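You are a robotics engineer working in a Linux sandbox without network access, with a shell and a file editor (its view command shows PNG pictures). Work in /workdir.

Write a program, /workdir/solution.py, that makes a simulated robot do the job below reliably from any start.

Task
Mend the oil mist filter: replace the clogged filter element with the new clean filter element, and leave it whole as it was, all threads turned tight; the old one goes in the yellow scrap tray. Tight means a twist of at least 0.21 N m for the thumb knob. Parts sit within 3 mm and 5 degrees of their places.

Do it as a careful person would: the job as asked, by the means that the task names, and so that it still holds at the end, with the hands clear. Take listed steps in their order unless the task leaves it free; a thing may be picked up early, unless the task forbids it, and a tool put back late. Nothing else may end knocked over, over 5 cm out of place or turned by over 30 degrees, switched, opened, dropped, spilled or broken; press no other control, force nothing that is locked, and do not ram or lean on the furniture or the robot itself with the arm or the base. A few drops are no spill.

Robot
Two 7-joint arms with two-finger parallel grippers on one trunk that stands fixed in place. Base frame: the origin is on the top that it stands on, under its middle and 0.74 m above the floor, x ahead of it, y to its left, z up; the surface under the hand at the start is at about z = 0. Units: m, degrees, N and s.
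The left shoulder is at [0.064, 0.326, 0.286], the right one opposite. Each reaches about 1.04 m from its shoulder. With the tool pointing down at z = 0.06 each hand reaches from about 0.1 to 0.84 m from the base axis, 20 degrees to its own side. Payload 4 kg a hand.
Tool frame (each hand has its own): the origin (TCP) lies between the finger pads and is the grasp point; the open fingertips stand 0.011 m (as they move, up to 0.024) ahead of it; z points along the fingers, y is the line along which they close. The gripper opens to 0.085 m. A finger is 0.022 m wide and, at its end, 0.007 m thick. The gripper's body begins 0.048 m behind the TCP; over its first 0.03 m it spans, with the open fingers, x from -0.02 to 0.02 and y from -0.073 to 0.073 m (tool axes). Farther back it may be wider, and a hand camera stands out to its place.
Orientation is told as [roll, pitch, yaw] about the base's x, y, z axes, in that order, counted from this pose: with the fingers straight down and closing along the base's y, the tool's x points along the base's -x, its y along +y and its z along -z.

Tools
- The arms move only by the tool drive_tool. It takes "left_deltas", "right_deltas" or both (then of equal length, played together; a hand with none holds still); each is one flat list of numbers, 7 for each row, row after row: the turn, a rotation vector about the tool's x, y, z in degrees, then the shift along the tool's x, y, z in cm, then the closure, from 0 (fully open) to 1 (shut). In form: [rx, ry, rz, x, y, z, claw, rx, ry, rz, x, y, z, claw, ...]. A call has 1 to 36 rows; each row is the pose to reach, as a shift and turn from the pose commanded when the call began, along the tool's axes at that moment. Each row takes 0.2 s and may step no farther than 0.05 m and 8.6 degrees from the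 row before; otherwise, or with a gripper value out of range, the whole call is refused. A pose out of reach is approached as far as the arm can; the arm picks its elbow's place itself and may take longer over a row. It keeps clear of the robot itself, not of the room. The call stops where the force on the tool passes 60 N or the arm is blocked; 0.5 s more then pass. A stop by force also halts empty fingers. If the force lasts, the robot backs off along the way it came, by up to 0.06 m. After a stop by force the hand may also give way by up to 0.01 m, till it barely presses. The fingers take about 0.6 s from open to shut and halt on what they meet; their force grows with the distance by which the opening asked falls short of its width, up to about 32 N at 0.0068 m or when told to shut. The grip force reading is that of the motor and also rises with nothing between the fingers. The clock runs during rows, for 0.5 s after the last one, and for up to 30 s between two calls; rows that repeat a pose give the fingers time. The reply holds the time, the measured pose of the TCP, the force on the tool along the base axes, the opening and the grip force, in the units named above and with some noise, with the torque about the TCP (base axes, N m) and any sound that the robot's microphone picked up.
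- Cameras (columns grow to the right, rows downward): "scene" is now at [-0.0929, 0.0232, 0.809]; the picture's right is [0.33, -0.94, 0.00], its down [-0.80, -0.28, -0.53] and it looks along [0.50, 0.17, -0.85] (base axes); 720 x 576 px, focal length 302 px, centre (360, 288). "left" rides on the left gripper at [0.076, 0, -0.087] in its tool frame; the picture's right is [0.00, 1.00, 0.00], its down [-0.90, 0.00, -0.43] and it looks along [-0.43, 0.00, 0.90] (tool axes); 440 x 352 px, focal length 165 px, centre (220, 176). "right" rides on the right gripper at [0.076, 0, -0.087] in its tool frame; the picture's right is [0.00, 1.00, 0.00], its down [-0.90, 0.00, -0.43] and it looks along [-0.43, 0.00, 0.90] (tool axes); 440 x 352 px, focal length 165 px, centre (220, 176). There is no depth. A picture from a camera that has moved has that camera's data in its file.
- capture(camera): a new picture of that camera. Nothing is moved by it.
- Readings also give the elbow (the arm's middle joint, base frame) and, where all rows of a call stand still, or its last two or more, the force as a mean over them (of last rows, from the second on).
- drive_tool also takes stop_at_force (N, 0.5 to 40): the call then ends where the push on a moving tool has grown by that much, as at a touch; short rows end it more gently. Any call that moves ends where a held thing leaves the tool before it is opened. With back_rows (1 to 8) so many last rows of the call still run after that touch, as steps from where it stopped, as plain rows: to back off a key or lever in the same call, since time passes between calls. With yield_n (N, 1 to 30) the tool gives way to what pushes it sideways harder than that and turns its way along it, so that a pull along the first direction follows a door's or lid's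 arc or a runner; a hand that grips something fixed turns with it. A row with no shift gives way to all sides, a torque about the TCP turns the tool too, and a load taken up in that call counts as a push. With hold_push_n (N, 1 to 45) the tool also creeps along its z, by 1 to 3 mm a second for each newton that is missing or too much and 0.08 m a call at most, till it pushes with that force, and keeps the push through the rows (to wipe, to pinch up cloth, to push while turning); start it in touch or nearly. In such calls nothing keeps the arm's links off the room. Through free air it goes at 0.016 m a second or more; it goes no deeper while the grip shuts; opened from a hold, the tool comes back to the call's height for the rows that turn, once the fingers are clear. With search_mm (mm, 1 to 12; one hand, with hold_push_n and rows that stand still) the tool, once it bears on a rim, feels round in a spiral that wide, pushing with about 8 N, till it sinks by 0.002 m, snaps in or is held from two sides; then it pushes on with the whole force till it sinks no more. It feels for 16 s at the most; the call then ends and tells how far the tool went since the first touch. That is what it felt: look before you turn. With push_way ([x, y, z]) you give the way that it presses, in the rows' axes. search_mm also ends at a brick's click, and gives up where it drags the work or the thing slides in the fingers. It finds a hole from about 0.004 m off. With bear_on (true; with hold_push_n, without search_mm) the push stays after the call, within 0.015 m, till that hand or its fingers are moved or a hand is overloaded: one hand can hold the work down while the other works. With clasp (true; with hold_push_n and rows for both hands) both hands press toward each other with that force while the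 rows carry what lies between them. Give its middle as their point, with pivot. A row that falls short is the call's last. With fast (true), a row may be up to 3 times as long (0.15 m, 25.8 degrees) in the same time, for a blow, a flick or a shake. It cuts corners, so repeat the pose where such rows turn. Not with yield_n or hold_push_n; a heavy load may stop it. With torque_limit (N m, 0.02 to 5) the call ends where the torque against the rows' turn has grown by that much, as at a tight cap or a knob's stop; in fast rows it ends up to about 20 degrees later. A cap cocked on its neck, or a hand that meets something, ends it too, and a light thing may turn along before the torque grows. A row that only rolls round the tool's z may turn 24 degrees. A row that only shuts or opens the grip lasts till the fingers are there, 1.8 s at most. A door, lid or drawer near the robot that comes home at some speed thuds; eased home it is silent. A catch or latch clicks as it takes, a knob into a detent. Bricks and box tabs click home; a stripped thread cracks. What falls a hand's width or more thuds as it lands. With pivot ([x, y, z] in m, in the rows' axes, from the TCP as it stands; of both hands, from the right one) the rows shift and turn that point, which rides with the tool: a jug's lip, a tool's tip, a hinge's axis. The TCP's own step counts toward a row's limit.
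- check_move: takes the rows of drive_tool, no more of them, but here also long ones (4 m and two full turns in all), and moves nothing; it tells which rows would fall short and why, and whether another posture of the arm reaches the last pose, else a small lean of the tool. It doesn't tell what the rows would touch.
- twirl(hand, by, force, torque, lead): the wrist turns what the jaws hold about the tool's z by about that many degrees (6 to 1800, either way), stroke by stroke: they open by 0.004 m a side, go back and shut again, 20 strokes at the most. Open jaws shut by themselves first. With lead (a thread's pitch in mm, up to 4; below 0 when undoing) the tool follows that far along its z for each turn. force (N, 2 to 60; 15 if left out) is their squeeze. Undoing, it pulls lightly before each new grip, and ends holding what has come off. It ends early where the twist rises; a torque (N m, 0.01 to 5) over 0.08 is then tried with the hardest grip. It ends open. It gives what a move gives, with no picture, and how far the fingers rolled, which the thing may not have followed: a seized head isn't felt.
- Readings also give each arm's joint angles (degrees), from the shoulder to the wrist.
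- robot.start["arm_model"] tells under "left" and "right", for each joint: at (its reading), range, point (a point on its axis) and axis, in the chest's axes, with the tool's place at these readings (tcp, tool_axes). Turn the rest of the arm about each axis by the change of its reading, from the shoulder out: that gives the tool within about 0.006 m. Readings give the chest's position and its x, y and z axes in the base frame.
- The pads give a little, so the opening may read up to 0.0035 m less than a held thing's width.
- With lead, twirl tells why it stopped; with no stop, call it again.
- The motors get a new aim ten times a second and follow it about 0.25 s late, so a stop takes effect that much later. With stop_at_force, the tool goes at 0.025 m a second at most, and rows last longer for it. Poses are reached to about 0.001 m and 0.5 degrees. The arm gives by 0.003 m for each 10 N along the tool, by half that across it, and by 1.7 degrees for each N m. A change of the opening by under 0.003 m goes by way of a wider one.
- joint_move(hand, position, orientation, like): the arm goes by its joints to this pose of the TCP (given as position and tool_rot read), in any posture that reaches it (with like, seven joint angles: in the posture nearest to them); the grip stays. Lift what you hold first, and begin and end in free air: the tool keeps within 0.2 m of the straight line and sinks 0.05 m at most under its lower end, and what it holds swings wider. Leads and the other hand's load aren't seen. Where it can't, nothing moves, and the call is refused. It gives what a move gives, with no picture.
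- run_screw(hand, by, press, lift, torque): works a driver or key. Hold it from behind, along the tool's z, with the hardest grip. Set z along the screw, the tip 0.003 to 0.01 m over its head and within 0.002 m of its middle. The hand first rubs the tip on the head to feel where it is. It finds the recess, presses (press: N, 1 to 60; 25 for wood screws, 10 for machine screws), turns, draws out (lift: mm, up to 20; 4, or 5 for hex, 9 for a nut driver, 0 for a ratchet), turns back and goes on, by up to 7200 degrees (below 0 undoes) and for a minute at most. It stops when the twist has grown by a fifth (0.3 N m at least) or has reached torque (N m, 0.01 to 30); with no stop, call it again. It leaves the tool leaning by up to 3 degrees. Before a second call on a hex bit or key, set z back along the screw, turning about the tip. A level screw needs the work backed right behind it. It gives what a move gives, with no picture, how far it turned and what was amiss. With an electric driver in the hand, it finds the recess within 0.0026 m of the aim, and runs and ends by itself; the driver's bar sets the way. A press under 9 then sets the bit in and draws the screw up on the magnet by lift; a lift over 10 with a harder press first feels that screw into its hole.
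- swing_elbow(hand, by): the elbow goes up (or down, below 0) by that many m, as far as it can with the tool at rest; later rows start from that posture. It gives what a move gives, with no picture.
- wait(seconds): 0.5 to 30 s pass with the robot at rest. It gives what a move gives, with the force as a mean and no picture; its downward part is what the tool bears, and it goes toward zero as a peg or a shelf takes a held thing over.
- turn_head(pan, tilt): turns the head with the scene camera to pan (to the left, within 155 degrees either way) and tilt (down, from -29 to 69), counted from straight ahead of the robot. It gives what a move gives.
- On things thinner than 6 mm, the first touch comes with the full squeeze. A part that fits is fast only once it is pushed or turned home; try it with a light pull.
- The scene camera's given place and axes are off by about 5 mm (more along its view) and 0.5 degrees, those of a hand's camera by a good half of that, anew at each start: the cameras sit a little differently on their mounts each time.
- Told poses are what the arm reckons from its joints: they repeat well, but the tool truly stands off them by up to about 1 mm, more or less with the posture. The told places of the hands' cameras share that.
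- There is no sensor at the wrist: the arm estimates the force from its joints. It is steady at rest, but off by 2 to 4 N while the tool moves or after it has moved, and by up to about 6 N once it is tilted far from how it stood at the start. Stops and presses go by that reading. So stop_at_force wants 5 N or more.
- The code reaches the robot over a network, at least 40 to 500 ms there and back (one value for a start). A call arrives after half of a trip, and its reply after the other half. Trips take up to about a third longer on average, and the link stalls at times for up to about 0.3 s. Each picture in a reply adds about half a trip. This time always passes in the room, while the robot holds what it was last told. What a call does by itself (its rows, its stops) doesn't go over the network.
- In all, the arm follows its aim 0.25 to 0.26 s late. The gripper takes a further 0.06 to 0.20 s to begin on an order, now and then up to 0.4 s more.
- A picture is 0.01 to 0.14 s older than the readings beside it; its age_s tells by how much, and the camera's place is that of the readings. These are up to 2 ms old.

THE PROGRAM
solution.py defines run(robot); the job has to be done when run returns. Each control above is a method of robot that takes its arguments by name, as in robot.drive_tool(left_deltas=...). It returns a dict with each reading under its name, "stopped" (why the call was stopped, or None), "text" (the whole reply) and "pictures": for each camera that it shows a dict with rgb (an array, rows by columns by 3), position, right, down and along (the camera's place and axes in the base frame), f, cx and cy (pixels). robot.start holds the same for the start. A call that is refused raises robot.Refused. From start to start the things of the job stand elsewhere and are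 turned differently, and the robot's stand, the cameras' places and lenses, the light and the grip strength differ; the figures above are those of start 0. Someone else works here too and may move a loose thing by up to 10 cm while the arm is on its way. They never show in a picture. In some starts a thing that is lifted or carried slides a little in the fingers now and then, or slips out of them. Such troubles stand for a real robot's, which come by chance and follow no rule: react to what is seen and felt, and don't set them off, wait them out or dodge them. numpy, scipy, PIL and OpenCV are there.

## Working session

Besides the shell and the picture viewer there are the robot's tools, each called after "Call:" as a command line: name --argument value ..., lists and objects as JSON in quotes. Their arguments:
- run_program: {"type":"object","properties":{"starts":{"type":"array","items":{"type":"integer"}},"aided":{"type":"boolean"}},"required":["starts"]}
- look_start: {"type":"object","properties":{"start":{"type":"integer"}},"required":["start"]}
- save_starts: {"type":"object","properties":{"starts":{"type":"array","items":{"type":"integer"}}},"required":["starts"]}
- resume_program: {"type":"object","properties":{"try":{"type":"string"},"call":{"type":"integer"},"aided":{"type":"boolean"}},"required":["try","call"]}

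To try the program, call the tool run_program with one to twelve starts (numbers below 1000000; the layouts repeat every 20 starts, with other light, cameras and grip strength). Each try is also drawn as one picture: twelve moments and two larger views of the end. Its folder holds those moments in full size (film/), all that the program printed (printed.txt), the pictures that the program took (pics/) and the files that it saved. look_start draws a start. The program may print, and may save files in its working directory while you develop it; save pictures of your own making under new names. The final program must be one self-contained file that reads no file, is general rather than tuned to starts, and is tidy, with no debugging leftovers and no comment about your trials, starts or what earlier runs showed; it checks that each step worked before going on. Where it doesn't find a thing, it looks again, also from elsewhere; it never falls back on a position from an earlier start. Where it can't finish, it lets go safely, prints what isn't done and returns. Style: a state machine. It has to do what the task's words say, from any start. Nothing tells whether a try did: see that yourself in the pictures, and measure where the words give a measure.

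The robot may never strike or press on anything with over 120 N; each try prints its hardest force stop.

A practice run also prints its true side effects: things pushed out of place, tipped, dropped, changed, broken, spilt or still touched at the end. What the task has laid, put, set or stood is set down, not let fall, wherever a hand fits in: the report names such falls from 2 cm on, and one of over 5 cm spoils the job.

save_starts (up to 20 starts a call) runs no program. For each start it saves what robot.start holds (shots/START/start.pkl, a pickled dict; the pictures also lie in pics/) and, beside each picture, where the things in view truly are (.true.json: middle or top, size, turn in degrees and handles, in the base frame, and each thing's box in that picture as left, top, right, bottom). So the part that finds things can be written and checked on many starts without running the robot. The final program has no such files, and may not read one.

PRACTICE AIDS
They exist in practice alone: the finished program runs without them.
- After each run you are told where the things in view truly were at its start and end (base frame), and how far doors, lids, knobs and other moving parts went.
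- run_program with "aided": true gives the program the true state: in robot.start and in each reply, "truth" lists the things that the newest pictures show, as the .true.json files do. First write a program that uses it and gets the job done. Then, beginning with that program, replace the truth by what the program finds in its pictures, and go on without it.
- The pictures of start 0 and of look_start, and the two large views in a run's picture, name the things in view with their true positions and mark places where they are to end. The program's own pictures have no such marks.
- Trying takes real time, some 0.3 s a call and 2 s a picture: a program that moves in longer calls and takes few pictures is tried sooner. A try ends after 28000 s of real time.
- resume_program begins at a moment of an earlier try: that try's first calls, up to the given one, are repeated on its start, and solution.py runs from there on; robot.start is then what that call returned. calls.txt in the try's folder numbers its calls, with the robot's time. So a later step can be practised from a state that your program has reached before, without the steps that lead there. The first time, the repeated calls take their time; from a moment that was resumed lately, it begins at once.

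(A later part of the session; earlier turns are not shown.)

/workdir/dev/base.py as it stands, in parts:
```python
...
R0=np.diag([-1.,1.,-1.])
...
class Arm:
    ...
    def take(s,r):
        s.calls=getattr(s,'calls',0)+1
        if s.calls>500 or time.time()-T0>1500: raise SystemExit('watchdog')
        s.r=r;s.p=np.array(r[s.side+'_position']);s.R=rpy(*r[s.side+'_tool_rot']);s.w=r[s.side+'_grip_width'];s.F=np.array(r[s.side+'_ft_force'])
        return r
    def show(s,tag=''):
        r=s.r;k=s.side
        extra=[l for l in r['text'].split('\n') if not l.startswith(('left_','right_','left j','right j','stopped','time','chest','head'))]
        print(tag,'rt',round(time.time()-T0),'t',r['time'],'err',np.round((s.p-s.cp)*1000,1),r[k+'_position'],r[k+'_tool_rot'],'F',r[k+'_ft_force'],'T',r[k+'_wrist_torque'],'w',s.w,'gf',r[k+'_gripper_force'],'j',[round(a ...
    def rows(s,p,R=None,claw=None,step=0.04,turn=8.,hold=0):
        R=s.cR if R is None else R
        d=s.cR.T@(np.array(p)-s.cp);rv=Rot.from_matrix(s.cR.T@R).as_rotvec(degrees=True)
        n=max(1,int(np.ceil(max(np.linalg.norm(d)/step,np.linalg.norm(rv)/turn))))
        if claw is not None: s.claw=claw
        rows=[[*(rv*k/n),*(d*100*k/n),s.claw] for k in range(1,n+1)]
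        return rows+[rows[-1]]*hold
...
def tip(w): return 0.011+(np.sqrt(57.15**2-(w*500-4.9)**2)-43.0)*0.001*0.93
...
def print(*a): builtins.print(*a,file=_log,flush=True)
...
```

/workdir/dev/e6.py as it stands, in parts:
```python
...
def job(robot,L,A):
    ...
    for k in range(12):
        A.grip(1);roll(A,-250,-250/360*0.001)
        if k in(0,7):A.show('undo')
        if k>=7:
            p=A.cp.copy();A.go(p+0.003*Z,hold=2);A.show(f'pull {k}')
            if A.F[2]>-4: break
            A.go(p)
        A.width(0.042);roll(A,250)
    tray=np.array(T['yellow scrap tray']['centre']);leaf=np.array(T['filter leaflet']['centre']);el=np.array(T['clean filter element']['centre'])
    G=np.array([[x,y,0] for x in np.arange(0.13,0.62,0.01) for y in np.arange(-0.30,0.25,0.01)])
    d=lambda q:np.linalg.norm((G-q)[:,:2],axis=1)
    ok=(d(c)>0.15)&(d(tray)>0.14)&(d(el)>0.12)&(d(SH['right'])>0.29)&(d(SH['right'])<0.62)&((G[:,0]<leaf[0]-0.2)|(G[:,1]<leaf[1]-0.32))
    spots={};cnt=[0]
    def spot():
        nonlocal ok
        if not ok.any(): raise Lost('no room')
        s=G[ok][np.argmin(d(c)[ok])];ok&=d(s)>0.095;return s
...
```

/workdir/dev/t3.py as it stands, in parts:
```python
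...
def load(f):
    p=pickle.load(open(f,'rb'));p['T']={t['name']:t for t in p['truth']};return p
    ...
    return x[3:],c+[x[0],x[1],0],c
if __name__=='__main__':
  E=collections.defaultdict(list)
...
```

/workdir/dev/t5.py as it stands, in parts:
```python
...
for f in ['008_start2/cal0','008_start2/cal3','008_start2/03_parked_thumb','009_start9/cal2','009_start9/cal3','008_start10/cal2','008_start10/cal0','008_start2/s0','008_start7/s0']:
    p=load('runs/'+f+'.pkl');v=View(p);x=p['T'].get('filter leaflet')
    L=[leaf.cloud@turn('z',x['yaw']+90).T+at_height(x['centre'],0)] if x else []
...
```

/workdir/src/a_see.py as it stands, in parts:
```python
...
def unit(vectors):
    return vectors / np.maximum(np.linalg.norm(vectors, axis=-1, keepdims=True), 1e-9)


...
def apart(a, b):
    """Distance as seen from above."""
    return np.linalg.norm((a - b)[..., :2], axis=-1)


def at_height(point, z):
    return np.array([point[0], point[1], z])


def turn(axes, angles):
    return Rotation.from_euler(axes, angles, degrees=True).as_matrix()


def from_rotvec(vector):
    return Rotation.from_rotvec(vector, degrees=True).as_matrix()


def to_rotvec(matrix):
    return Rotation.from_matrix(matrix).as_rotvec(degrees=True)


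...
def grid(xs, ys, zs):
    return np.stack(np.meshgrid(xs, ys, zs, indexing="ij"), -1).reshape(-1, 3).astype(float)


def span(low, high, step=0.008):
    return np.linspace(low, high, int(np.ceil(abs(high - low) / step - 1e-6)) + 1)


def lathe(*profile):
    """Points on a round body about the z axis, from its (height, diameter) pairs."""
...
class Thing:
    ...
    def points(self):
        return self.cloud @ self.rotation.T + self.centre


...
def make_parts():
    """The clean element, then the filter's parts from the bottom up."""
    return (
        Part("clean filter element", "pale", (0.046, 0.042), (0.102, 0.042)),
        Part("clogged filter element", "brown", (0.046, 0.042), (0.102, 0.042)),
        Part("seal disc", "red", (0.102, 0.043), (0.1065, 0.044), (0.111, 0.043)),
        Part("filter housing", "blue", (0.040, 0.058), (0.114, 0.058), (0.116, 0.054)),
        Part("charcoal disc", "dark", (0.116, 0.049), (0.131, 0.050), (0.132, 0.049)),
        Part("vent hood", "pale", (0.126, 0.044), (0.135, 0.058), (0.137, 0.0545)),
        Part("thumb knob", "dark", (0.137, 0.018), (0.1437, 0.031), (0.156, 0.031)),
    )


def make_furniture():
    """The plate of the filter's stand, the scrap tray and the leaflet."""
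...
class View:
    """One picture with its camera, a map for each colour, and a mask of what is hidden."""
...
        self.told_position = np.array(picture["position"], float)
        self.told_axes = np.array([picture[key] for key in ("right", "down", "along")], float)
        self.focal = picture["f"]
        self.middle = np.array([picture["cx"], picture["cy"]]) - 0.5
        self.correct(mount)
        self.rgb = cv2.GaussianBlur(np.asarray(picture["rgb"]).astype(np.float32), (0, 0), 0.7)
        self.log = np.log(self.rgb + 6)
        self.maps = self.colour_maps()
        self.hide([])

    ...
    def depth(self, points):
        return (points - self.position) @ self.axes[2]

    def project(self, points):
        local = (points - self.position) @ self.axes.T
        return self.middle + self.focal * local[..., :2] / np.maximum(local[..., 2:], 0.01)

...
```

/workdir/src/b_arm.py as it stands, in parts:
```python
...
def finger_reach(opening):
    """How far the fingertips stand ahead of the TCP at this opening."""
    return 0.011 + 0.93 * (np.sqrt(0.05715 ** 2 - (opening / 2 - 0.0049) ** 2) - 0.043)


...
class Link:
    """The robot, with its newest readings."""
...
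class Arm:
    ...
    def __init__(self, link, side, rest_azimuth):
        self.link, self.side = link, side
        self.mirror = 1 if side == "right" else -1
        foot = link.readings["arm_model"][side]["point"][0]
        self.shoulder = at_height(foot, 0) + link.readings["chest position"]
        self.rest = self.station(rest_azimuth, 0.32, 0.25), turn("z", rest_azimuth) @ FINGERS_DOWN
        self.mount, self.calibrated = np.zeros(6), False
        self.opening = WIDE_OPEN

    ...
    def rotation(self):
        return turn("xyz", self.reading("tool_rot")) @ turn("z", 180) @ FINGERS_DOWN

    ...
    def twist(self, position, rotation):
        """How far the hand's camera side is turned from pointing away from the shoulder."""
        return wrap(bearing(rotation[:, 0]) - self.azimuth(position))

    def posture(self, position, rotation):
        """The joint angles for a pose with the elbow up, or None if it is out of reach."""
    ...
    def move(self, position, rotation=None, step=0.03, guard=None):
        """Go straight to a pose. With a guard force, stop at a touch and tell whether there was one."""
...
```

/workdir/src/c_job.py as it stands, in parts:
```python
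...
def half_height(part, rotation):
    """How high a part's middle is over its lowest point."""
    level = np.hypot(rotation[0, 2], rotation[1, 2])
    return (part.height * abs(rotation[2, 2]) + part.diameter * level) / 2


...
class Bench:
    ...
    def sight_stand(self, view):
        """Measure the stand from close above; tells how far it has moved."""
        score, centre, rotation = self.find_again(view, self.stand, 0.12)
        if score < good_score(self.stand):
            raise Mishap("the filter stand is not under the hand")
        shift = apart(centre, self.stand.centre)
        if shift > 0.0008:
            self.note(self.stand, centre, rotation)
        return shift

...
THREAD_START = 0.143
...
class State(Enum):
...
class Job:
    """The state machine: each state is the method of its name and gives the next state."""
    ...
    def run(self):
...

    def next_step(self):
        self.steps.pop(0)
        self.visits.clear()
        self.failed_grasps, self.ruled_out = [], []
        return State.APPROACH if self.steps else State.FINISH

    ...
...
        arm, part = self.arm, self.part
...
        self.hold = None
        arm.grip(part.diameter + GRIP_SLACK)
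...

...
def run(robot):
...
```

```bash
    def over_rod(self, z, twist=0):
        centre = self.bench.stand.centre
        return at_height(centre, z), turn("z", self.worker.azimuth(centre) + twist) @ FINGERS_DOWN

    def sweep(self):
        """The least and the greatest twist to which the hand is free to turn on the knob."""
        obstacles = self.bench.obstacles(self.worker, self.knob)
        obstacles = obstacles[obstacles[:, 2] > CLEAR_HEIGHT]
        boxes = hand_boxes(self.knob.diameter, WIDE_OPEN)
        limits = []
        for way in (-1, 1):
            blocked = (twist for twist in range(45, 125, 5)
                       if gaps(boxes, *self.over_rod(0.17, way * (twist + 5)), obstacles).min() < 0.02)
            limits.append(way * next(blocked, 125))
        return limits

    def is_centred(self):
        return apart(self.part.centre, self.bench.stand.centre) < 0.004 and is_upright(self.part)

    def goal_is_met(self, arm, rotation):
        """Whether the part may stay where it has just been seen by this arm."""
        part = self.part
        if self.goal is Goal.TRAY:
            return part.resting and self.bench.in_tray(part)
        handy = arm is self.worker and rotation[2, 2] < -0.995
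        return self.goal is Goal.TABLE and handy and is_upright(part) and not self.bench.over_stand(part)

    @staticmethod
    def grasp_height(part):
        """The TCP's height for grasping an upright part by its upper end."""
        tips = part.centre[2] + max(0.002 - part.height / 2, part.height / 2 - 0.024)
        return tips + finger_reach(part.diameter)

    def safe_height(self, arm):
        """The TCP's height at which the hand and its load pass over the filter."""
        if self.hold is None or arm is not self.arm:
            return CLEAR_HEIGHT + 0.022
        return CLEAR_HEIGHT + self.hold[0][2] + half_height(self.part, self.hold[1]) - 0.004

    def awkwardness(self, arm, position, rotation, obstacles):
        """The cost of grasping or releasing the part in this pose; infinite if it cannot be done."""
        overhead = at_height(position, CLEAR_HEIGHT + self.part.height)
        if arm.posture(position, rotation) is None or arm.posture(overhead, rotation) is None:
            return np.inf
        boxes = hand_boxes(self.part.diameter, self.part.diameter + GRIP_SLACK)
        lowest = position[2] + min((grid(*boxes[0]) * [1, side, 1] @ rotation[2]).min() for side in (1, -1))
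        room = gaps(boxes, position, rotation, obstacles[obstacles[:, 2] > lowest])
        room = np.minimum(room, gaps(boxes, overhead, rotation, obstacles[obstacles[:, 2] > CLEAR_HEIGHT]))
        if lowest < 0 or room.min() < 0.001:
            return np.inf
        failures = sum(abs(rotation[:, 1] @ failed[:, 1]) > 0.9 for failed in self.failed_grasps)
        tight = ramp(room, np.array([0.008, 0.008, 0.01, 0.015, 0.025, 0.025]), 0).sum()
        return 4 * tight + 3 * failures + (arm.twist(position, rotation) / 70) ** 2

    def grasps(self, arm):
        """The (position, rotation, lean) of each way to close the fingers across the part."""
        part, axis = self.part, self.part.rotation[:, 2]
        reach = finger_reach(part.diameter)
        if on_end(part.rotation):
            upward = axis * np.sign(axis[2])
            tips = part.centre + (self.grasp_height(part) - reach - part.centre[2]) * upward
            ways = [(tips, tipped(upward) @ turn("z", arm.azimuth(tips) + twist)) for twist in range(-135, 136, 15)]
        else:
            inset = max(part.height / 2 - 0.015, 0) * (part is not self.clogged)
            ways = [(part.centre + inset * end - 0.011 * UP, turn("z", bearing(end))) for end in (axis, -axis)]
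        for tips, frame in ways:
            for lean in (0, -10, 10, -20, 20, -30, 30):
                rotation = frame @ FINGERS_DOWN @ turn("y", lean)
                corner = 0.011 * abs(np.sin(np.radians(lean)))
                yield tips + corner * frame[:, 2] - reach * rotation[:, 2], rotation, lean

    def plan_grasp(self):
        """The (arm, position, rotation) that suit the part best."""
        if self.part in self.bench.stack:
            return self.worker, *self.over_rod(self.grasp_height(self.part))
        options = []
        for arm in self.arms:
            obstacles = self.bench.obstacles(arm, self.part)
            options += [(self.awkwardness(arm, position, rotation, obstacles) + 2 * (lean != 0) + abs(lean) / 10
                         + 3 * (arm is not self.worker), arm, position, rotation)
                        for position, rotation, lean in self.grasps(arm)]
        cost, *best = min(options, key=lambda option: option[0])
        if np.isinf(cost):
            raise Stuck(f"no hand can get at the {self.part.name}")
        return best

    def carrying_pose(self, centre, heading):
        """The tool's pose that has the held part's middle at centre, and its axis upright or level."""
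        offset, attitude = self.hold
        axis = FINGERS_DOWN @ attitude[:, 2]
        upward = axis * np.sign(axis[2]) if on_end(attitude) else UP - axis[2] * axis
        rotation = turn("z", heading) @ tipped(upward).T @ FINGERS_DOWN
        return centre - rotation @ offset, rotation

    def plan_place(self):
        """Where the held part is to rest, and the tool's pose for it."""
        bench, arm, part = self.bench, self.arm, self.part
        obstacles = bench.obstacles(arm, part)
        spots = [spot for spot in bench.free_spots(part, self.worker) if 0.2 < apart(spot, arm.shoulder) < 0.68]
        if self.goal is Goal.TRAY:
            spots.insert(0, at_height(bench.tray.centre, TRAY_FLOOR))
        for spot in spots[:300]:
            centre = spot + (part.height if on_end(self.hold[1]) else part.diameter) / 2 * UP
            poses = [self.carrying_pose(centre, arm.azimuth(spot) + twist) for twist in range(-120, 121, 20)]
            costs = [self.awkwardness(arm, *pose, obstacles) for pose in poses]
            if np.isfinite(min(costs)):
                return centre, *poses[np.argmin(costs)]
        raise Stuck(f"there is no room for the {part.name}")

    def viewpoints(self, centre):
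        """An arm and up to three of its poses that look at this place from different sides."""
        plans = []
        for arm in sorted(self.arms, key=lambda each: each is not self.worker):
            frame, distance = turn("z", arm.azimuth(centre)), apart(centre, arm.shoulder)
            middle = arm.station(arm.azimuth(centre), np.clip(distance, 0.24, 0.66), self.safe_height(arm))
            obstacles, poses = self.bench.obstacles(arm, self.part), []
            for shift in ((0, 0), (-0.09, 0.07), (-0.09, -0.07), (0, -0.08), (0, 0.08), (-0.15, 0), (0.07, 0)):
                pose = middle + frame @ [*shift, 0], frame @ FINGERS_DOWN
                if self.is_free(arm, *pose, obstacles):
                    poses.append(pose)
            plans.append((min(len(poses), 3) - 20 * abs(distance - np.clip(distance, 0.24, 0.66)), arm, poses[2::-1]))
        _, arm, poses = max(plans, key=lambda plan: plan[0] if plan[2] else -np.inf)
        if not poses:
            raise Stuck(f"no hand can get near the {self.part.name}")
        return arm, poses

    @staticmethod
    def is_free(arm, position, rotation, obstacles):
        boxes = hand_boxes(WIDE_OPEN, WIDE_OPEN)
        return arm.posture(position, rotation) is not None and gaps(boxes, position, rotation, obstacles).min() > 0.015

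    # ------------------------------------------------------------------------------ moving

    def rise(self, arm, guard=None):
        if arm.position[2] < self.safe_height(arm) - 0.003:
            if arm.move(at_height(arm.position, self.safe_height(arm)), guard=guard):
                raise Mishap("the hand is held down")

    def send_to_rest(self, arm):
        if apart(arm.position, arm.rest[0]) > 0.02:
            self.pass_over(arm, *arm.rest)

    def travel(self, arm, position, rotation):
        """Put the other arm to rest, and bring this one high over a pose."""
        for other in self.arms:
            if other is not arm:
                self.send_to_rest(other)
        self.arm = arm
        self.pass_over(arm, position, rotation)
        if self.hold is not None:
            self.check_grip()

    def pass_over(self, arm, position, rotation):
        """Go straight if the way is free and the elbow stays up, else on an arc round the shoulder."""
        self.rise(arm)
        if self.hold is None or arm is not self.arm:
            arm.opening = WIDE_OPEN
        start, facing = arm.position, arm.rotation
        end = at_height(position, max(position[2], self.safe_height(arm)))
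        obstacles, change = self.bench.obstacles(arm, None), to_rotvec(rotation @ facing.T)
        obstacles = obstacles[obstacles[:, 2] > CLEAR_HEIGHT]
        if self.hold is not None:
            obstacles = obstacles[apart(obstacles, self.part.centre) > 0.05]
        free = all(self.is_free(arm, start + share * (end - start), from_rotvec(share * change) @ facing, obstacles)
                   for share in (0.2, 0.4, 0.6, 0.8))
        twisting = abs(arm.twist(end, rotation) - arm.twist(start, facing)) > 35
        if twisting or abs(arm.reading("joint angles")[2]) > 30 or not (free or apart(start, end) < 0.03):
            height = max(0.24, end[2] + 0.02)
            arm.move(arm.station(arm.azimuth(start), SWING_RADIUS, height))
            arm.swing(arm.station(arm.azimuth(end), SWING_RADIUS, height), rotation)
        arm.move(end, rotation)

    def part_hands(self):
        """Draw the hands apart after a handover and bring them to rest, the empty one first."""
        for arm in sorted(self.arms, key=lambda each: each is self.arm):
            back = 0.03 if arm is self.arm else 0.05
            arm.move(arm.position - back * arm.rotation[:, 2], step=0.01)
            arm.swing(*arm.rest)

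    def lookouts(self):
        """Views of the table: first from the head, then from the hands at many places."""
        for arm in self.arms:
            self.send_to_rest(arm)
        self.link.call("turn_head", pan=10, tilt=64)
        yield self.bench.capture()
        right, left = self.arms
        for arm, azimuth, radius in ((right, 45, 0.35), (right, 65, 0.45), (right, 65, 0.62), (right, 45, 0.52),
                                     (right, 10, 0.55), (right, 10, 0.25), (left, -55, 0.3), (left, -10, 0.26),
                                     (left, 40, 0.26), (left, 80, 0.26), (left, 40, 0.5)):
            pose = arm.station(azimuth, radius, 0.22), turn("z", azimuth) @ FINGERS_DOWN
            if self.is_free(arm, *pose, self.bench.obstacles(arm, self.part)):
                self.travel(arm, *pose)
                yield self.bench.capture(arm)

    # ---------------------------------------------------------------------------- handling

    def grips_part(self, arm):
        return abs(arm.reading("grip_width") - self.part.diameter + 0.001) < 0.0045

    def check_grip(self):
        if not self.grips_part(self.arm):
            raise Mishap(f"the {self.part.name} is not in the fingers")

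    def close_on_part(self, position, rotation):
        arm = self.arm
        arm.opening = min(self.part.diameter + GRIP_SLACK, WIDE_OPEN)
        arm.move(position + (0.006 + min(self.part.height, 0.03)) * UP, rotation, step=0.01)
        if arm.move(position, rotation, step=0.004, guard=8) and arm.position[2] > position[2] + 0.003:
            raise Mishap(f"the fingers met something over the {self.part.name}")
        arm.grip(0)
        self.check_grip()

    def release(self, centre):
        arm, part = self.arm, self.part
        self.bench.note(part, centre, arm.rotation @ self.hold[1])
        self.hold = None
        arm.grip(part.diameter + GRIP_SLACK)
        arm.move(arm.position + 0.05 * UP, step=0.015)
        arm.grip(WIDE_OPEN)

    def follows_pull(self):
        """Whether the gripped knob comes along when the hand draws back a little."""
        before = self.arm.position[2]
        self.arm.roll(0, -0.005)
        if self.arm.position[2] > before + 0.002:
            return True
        self.arm.roll(0, 0.005)
        return False

    def look_past_part(self):
        arm, (offset, attitude) = self.arm, self.hold
        self.bench.note(self.part, arm.position + arm.rotation @ offset, arm.rotation @ attitude)
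        return self.bench.capture(arm)

    def measure_hold(self, view):
        """See how the part sits in the fingers by now; tells whether that is well enough."""
        arm, part = self.arm, self.part
        score, centre, rotation = refine(self.bench.masked([view], part, on_rod=True), part, part.centre,
                                         part.rotation, rise=0.003)
        offset = (centre - arm.position) @ arm.rotation * [1, 0, 1]
        if score < good_score(part) or abs(offset[0]) > 0.005:
            return False
        self.hold = offset, self.hold[1]
        return True


def run(robot):
    Job(robot).run()
E
python - <<'E'
s=open('/workdir/src/a_see.py').read()
s=s.replace("def __init__(self, picture, mount=np.zeros(6)):","def __init__(self, picture, mount, robot):\n        self.robot = robot")
s=s.replace('''"""Leave out of account whatever these convex bodies cover."""''','''"""Leave out of account whatever the robot and these convex bodies cover."""''').replace("for cloud in clouds:","for cloud in self.robot + clouds:")
s=s.replace("""        super().__init__(name, colour, lathe""","""        self.handled = False  # it has been lifted
        self.resting = False  # it was last set down, not dropped
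        super().__init__(name, colour, lathe""")
open('/workdir/src/a_see.py','w').write(s)
E
sed -i 's/View(p)/View(p,np.zeros(6),[])/; s/View(p,m)/View(p,m,[])/' dev/t3.py; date
```

```text
('aim', 'charcoal')          6 mean [-0.7 -0.1  0.   0.  83.9] sd [0.4 0.3 0.2] max [1.5 0.4 0.4] min score [ 0.  81.4]
('aim', 'filter')            7 mean [-1.2  0.   0.6  0.  78.5] sd [0.5 0.4 0.2] max [1.9 0.9 1.1] min score [ 0.  69.3]
('aim', 'seal')              7 mean [-0.6  0.2  0.   0.  95.5] sd [0.2 0.3 0.3] max [0.9 0.5 0.7] min score [ 0.  93.9]
('aim', 'thumb')             6 mean [-0.4 -0.1  0.4  0.  62.8] sd [0.8 0.3 0.5] max [1.6 0.6 1.2] min score [ 0. 58.]
('aim', 'vent')              6 mean [-1.2 -0.   0.7  0.  85.8] sd [0.2 0.4 0.2] max [1.5 0.6 1.1] min score [ 0.  81.3]
('hover', 'charcoal')        7 mean [-0.4 -0.1  0.  99.8 96.8] sd [0.4 0.4 0. ] max [1.1 0.6 0. ] min score [99.2 91.4]
('hover', 'filter')          7 mean [-0.3  0.1  0.  80.8 67.1] sd [0.4 0.5 0. ] max [0.9 0.8 0. ] min score [71. 61.]
('hover', 'seal')            8 mean [ -0.4   0.1   0.  100.   98.8] sd [0.5 0.3 0. ] max [1.3 0.4 0. ] min score [99.7 96.8]
('hover', 'thumb')           6 mean [-0.5 -0.   0.  97.9 70.3] sd [0.3 0.4 0. ] max [0.9 0.5 0. ] min score [91.7 65.2]
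('hover', 'vent')            6 mean [ -0.5   0.1   0.  100.   96.4] sd [0.3 0.4 0. ] max [0.9 0.6 0. ] min score [99.9 94.1]
('seated', 'charcoal')       6 mean [-0.6 -0.1  0.   0.  95.4] sd [0.3 0.3 0. ] max [0.9 0.5 0. ] min score [ 0.  94.4]
('seated', 'filter')         7 mean [-0.5 -0.   0.   0.  87.8] sd [0.4 0.7 0. ] max [1.2 1.3 0. ] min score [ 0.  83.4]
('seated', 'seal')           7 mean [-0.7  0.   0.   0.  87.4] sd [0.2 0.4 0. ] max [1.  0.8 0. ] min score [ 0.  86.2]
('seated', 'vent')           6 mean [ 0.3  0.3  0.   0.  79.4] sd [0.4 0.4 0. ] max [0.9 1.1 0. ] min score [ 0.  70.3]
('stack', 'charcoal')        9 mean [-0.3  0.   0.   0.  93.9] sd [0.3 0.4 0. ] max [0.7 0.8 0. ] min score [ 0.  88.3]
('stack', 'clogged')         8 mean [-0.  -0.9  0.   0.  34.6] sd [0.6 0.9 0. ] max [1.2 2.  0. ] min score [ 0.  26.2]
('stack', 'filter')          9 mean [-0.4 -0.1  0.   0.  87.3] sd [0.3 0.5 0. ] max [0.7 1.1 0. ] min score [ 0.  83.7]
('stack', 'seal')            8 mean [-1.  -0.   0.   0.  80.7] sd [0.4 0.4 0. ] max [1.5 0.7 0. ] min score [ 0.  77.7]
('stack', 'vent')            12 mean [-14.5  11.6   0.    0.   58.8] sd [36.7 59.9  0. ] max [107.5 141.3   0. ] min score [0. 0.]
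('stand', 'aim')             32 mean [ 0.   0.2  0.  88.1 89.6] sd [0.3 0.3 0. ] max [1.  1.1 0. ] min score [75.2 77.7]
('stand', 'seated')          26 mean [-0.   0.2  0.  85.  86.3] sd [0.2 0.3 0. ] max [0.4 0.8 0. ] min score [73.8 73.9]
('stand', 'stack')           46 mean [-0.1  0.1  0.  86.  86.7] sd [0.3 0.4 0. ] max [1.8 1.2 0. ] min score [71.7 76.7]
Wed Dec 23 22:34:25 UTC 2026
```

```bash
cd /workdir && python - <<'E'
s=open('src/c_job.py').read()
s=s.replace('''        self.hold = offset, self.hold[1]
        return True
''','''        self.hold = offset, self.hold[1]
        return True

    def let_go(self):
        """Set down what is held and bring the hands clear, as far as that still works."""
        for action in (self.set_down, self.lower_here, self.finish):
            if self.hold is not None or action == self.finish:
                try:
                    action()
                except (Mishap, Stuck) as trouble:
                    print(f"While letting go: {trouble}")

    def lower_here(self):
        arm = self.arm
        arm.move(at_height(arm.position, finger_reach(0)), step=0.004, guard=TOUCH)
        self.release(arm.position + arm.rotation @ self.hold[0])
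''')
open('src/c_job.py','w').write(s)
E
cat > dev/mock.py <<'E'
"""Crude kinematic stand-in, only to shake out logic errors."""
import sys,pickle,glob,json,time,importlib.util,traceback
import numpy as np,cv2
src=''.join(open(f'/workdir/src/{n}.py').read() for n in('a_see','b_arm','c_job'));open('/tmp/sol.py','w').write(src)
sys.path.insert(0,'/tmp');import sol;from sol import *
def fk(m,q):
    T=np.eye(4)
    for a0,a,p,ax in zip(m['at'],q,m['point'],m['axis']):
        R=from_rotvec(unit(np.array(ax))*(a-a0));M=np.eye(4);M[:3,:3]=R;M[:3,3]=p-R@p;T=T@M
    return T[:3,:3]@m['tcp']+T[:3,3]+[0,0,.286],T[:3,:3]@np.array(m['tool_axes']).T
COL={'pale':(215,210,205),'brown':(75,50,28),'red':(185,75,50),'blue':(70,110,160),'dark':(62,60,60),'grey':(104,102,102),'yellow':(180,142,45)}
class Mock:
    class Refused(Exception): pass
    def __init__(s,n,faults=()):
        s.start=pickle.load(open(f'/workdir/shots/{n}/start.pkl','rb'));T={};s.n=0;s.faults=list(faults);s.jm=0
        for f in glob.glob(f'/workdir/shots/{n}/pics/*.true.json'):
            t=json.load(open(f));T.update({x['name']:x for x in (t.get('things',t) if isinstance(t,dict) else t)})
        s.parts=make_parts();s.stand,s.tray,s.leaf=make_furniture()
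        for th,k,o in((s.stand,'filter stand',0),(s.tray,'yellow scrap tray',0),(s.leaf,'filter leaflet',90)):
            th.centre=at_height(T[k]['centre'],0);th.rotation=turn('z',T[k]['yaw']+o)
        for p in s.parts[1:]: p.centre=at_height(s.stand.centre,p.seat)
        e=T['clean filter element'];s.parts[0].centre=np.array(e['centre']);s.parts[0].rotation=turn('yz',[e['tilt'],e['yaw']])
        b=T['spares board'];s.board=grid([-.055,.055],[-.055,.055],[0,.015])@turn('z',b['yaw']).T+at_height(b['centre'],0)
        s.A={k:dict(p=np.array(s.start[k+'_position']),R=np.diag([-1.,1,-1]),w=.085,held=None) for k in('left','right')}
        s.scene=pickle.load(open('/workdir/runs/008_start2/s0.pkl','rb'));s.threaded=True
        s.arms={k:Arm(Link(s),k,0) for k in s.A}
    def reply(s,stopped=None,**k):
        s.n+=1;assert s.n<2500
        r=dict(stopped=stopped,text='',time=s.n,**k)
        for side,a in s.A.items():
            q=s.arms[side].posture(a['p'],a['R']);q=a.get('q',np.zeros(7)) if q is None else q;a['q']=q
            el=s.arms[side].shoulder+turn('yz',[q[1],q[0]*s.arms[side].mirror])@UP*.42
            r.update({side+'_position':a['p'].round(4),side+'_tool_rot':Rotation.from_matrix(a['R']@np.diag([-1.,1,-1])).as_euler('xyz',degrees=True).round(1),side+'_grip_width':a['w'],side+'_joint angles':q,side+'_elbow':el})
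        return r
    def floor(s,p):
        if apart(p.centre,s.stand.centre)<.004: return (THREAD_START+p.height/2) if p is s.parts[-1] else p.seat
        return half_height(p,p.rotation)+(.004 if apart(p.centre,s.tray.centre)<.04 else 0)
    def drive_tool(s,stop_at_force=None,**k):
        side='left' if 'left_deltas' in k else 'right';rows=np.array(k[side+'_deltas']).reshape(-1,7);a=s.A[side];p0,R0=a['p'],a['R'];knob=s.parts[-1]
        d=np.diff(np.r_[np.zeros((1,7)),rows],axis=0);assert len(rows)<=36
        if np.linalg.norm(d[:,3:6],axis=1).max()>5 or (np.linalg.norm(d[:,:3],axis=1).max()>(8.6 if abs(d[:,:2]).max()>0 else 24)): raise s.Refused('row')
        for r in rows:
            a['p']=p0+R0@r[3:6]/100;a['R']=R0@from_rotvec(r[:3])
            if s.n>4 and s.arms[side].posture(a['p'],a['R']) is None: print('   !! unreachable',side,a['p'].round(3),round(s.arms[side].twist(a['p'],a['R'])))
            w=.085*(1-r[6])
            if a['held'] and w>a['held'][0].diameter: a['held']=None
            if a['held']:
                p,o,Q=a['held']
                if p is knob and s.threaded:
                    if r is not None: a['p']=p0
                    continue
                p.centre=a['p']+a['R']@o;p.rotation=a['R']@Q
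                if stop_at_force and a['p'][2]<p0[2] and p.centre[2]<s.floor(p):
                    dz=s.floor(p)-p.centre[2];p.centre=p.centre+dz*UP;a['p']=a['p']+dz*UP;return s.reply('touch')
                for f in s.faults:
                    if f[0] in p.name and p.centre[2]>.165:
                        s.faults.remove(f);p.rotation=turn('yz',f[2]);p.centre=at_height(s.stand.centre+f[1],half_height(p,p.rotation)+f[1][2]);a['held']=None;a['w']=0;return s.reply('the held thing left the tool')
            else:
                a['w']=w;tip=a['p']+a['R'][:,2]*finger_reach(w)
                for p in s.parts:
                    o=(p.centre-a['p'])@a['R']
                    if w==0 and abs(o[1])<.01 and abs(o[0])<.03 and -.01<o[2]<finger_reach(p.diameter)+half_height(p,a['R'].T@p.rotation)-.002:
                        if not a['held'] or o[2]<a['held'][1][2]: a['held']=p,o,a['R'].T@p.rotation;a['w']=p.diameter-.001
                    if stop_at_force and 0<w<.02 and apart(tip,p.centre)<.01 and tip[2]<p.centre[2]+p.height/2:
                        a['p']=a['p']+(p.centre[2]+p.height/2-tip[2])*UP;return s.reply('touch')
        if a['held'] and a['held'][0] is knob and abs(rows[-1,2])>40 and apart(knob.centre,s.stand.centre)<.003 and knob.centre[2]<.155:
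            dz=-rows[-1,2]/360e3
            if s.threaded: knob.centre=knob.centre+dz*UP;a['p']=a['p']+dz*UP
            s.threaded=knob.centre[2]<THREAD_START+knob.height/2
        return s.reply()
    def joint_move(s,hand,position,orientation,like):
        a=s.A[hand];a['p']=np.array(position);a['R']=turn('xyz',orientation)@np.diag([-1.,1,-1]);s.jm+=1
        p,R=fk(s.start['arm_model'][hand],like);assert np.linalg.norm(p-a['p'])<.04 and np.linalg.norm(to_rotvec(R.T@a['R']))<2,(hand,p,a['p'],R,a['R'])
        if a['held']: p,o,Q=a['held'];p.centre=a['p']+a['R']@o;p.rotation=a['R']@Q
        return s.reply()
    def twirl(s,**k): p=s.parts[-1];p.centre=at_height(p.centre,p.seat);return s.reply('the twist at the wrist rose to the torque asked for')
    def wait(s,**k): return s.reply()
    turn_head=swing_elbow=wait
    def capture(s,camera):
        if camera=='scene': pic=dict(s.scene);size=(576,720)
        else:
            a=s.A[camera];R=a['R'];size=(352,440)
            pic=dict(position=a['p']+R@[.076,0,-.087],right=R[:,1],down=R@[-.903,0,-.43],along=R@[-.43,0,.903],f=165.3,cx=220,cy=176)
        v=View.__new__(View);v.position=np.array(pic['position']);v.axes=np.array([pic[k] for k in('right','down','along')]);v.focal=pic['f'];v.middle=np.array([pic['cx'],pic['cy']])-.5
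        im=np.full((size[0]*3,size[1]*3,3),(150,145,143),np.uint8)
        def paint(c,col):
            c=c[v.depth(c)>.02]
            if len(c)>2: cv2.fillConvexPoly(im,cv2.convexHull(np.round(v.project(c)*3+1).astype(np.int32)),col)
        paint(grid(span(-.1,.75,.03),span(-.42,.78,.03),[0]),(170,133,90));paint(s.board,(120,92,60));paint(s.board[1::2],(205,167,115))
        paint(s.leaf.points(),COL['pale']);paint(s.stand.points(),COL['grey']);paint(s.tray.points(),COL['yellow']);paint(lathe((.016,.066),(.04,.066))+s.stand.centre,COL['pale'])
        for p in sorted(s.parts,key=lambda p:p.centre[2]+p.height/2): paint(p.points(),COL[p.colour])
        pic['rgb']=cv2.resize(im,size[::-1],interpolation=cv2.INTER_AREA)
        return s.reply(pictures={camera:pic})
def go(n,faults=()):
    m=Mock(n,faults);j=Job(m);tr=[];t=time.time()
    for st in State:
        if st is not State.DONE:
            def w(f=getattr(j,st.name.lower()),st=st): tr.append(st.name.lower());return f()
            setattr(j,st.name.lower(),w)
    try: j.run()
    except Exception: traceback.print_exc()
    ok=all(np.linalg.norm(p.centre-at_height(m.stand.centre,p.seat))<.003 and (p.rotation[2,2]>.99 or p is m.parts[0]) for p in m.parts if p is not m.parts[1]) and apart(m.parts[1].centre,m.tray.centre)<.03
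    print(n,faults,'OK' if ok else 'FAIL',m.n,'calls',m.jm,'jm',round(time.time()-t),'s',' '.join(tr).replace('approach grasp lift','agl').replace(' next_step',' |'),flush=True)
if __name__=='__main__':
    for n in sys.argv[1:]: go(int(n))
E
export OMP_NUM_THREADS=1 OPENBLAS_NUM_THREADS=1; timeout 500 python -W ignore dev/mock.py 0 1
```

```text
Stopped, as no hand can get at the clean filter element. Not done: stand the clean filter element on the table; stand the thumb knob on the table; stand the vent hood on the table; stand the charcoal disc on the table; stand the filter housing on the table; stand the seal disc on the table; put the clogged filter element in the scrap tray; fit the clean filter element on the filter; fit the seal disc on the filter; fit the filter housing on the filter; fit the charcoal disc on the filter; fit the vent hood on the filter; fit the thumb knob on the filter.
0 () FAIL 30 calls 3 jm 12 s survey calibrate search study approach finish
Stopped, as no hand can get at the clean filter element. Not done: stand the clean filter element on the table; stand the thumb knob on the table; stand the vent hood on the table; stand the charcoal disc on the table; stand the filter housing on the table; stand the seal disc on the table; put the clogged filter element in the scrap tray; fit the clean filter element on the filter; fit the seal disc on the filter; fit the filter housing on the filter; fit the charcoal disc on the filter; fit the vent hood on the filter; fit the thumb knob on the filter.
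1 () FAIL 30 calls 3 jm 12 s survey calibrate search study approach finish
```

```bash
cd /workdir; ls; ls dev src; wc -l src/* dev/*.py
```

```text
__pycache__
dev
pics
runs
shots
solution.py
src
start0
v
dev:
base.py
e1.py
e2.py
e3.py
e4.py
e5.py
e6.py
e7.py
f.sh
mock.py
mont.py
ov.py
p1.py
see0.py
stats.py
t1.py
t2.py
t3.py
t4.py
t5.py

src:
a_see.py
b_arm.py
c_job.py
   319 src/a_see.py
   173 src/b_arm.py
   854 src/c_job.py
    75 dev/base.py
    23 dev/e1.py
     9 dev/e2.py
    30 dev/e3.py
    51 dev/e4.py
     4 dev/e5.py
   123 dev/e6.py
    22 dev/e7.py
   105 dev/mock.py
    15 dev/mont.py
     8 dev/ov.py
    25 dev/p1.py
    94 dev/see0.py
    24 dev/stats.py
    23 dev/t1.py
    33 dev/t2.py
    52 dev/t3.py
    10 dev/t4.py
    11 dev/t5.py
  2083 total
```

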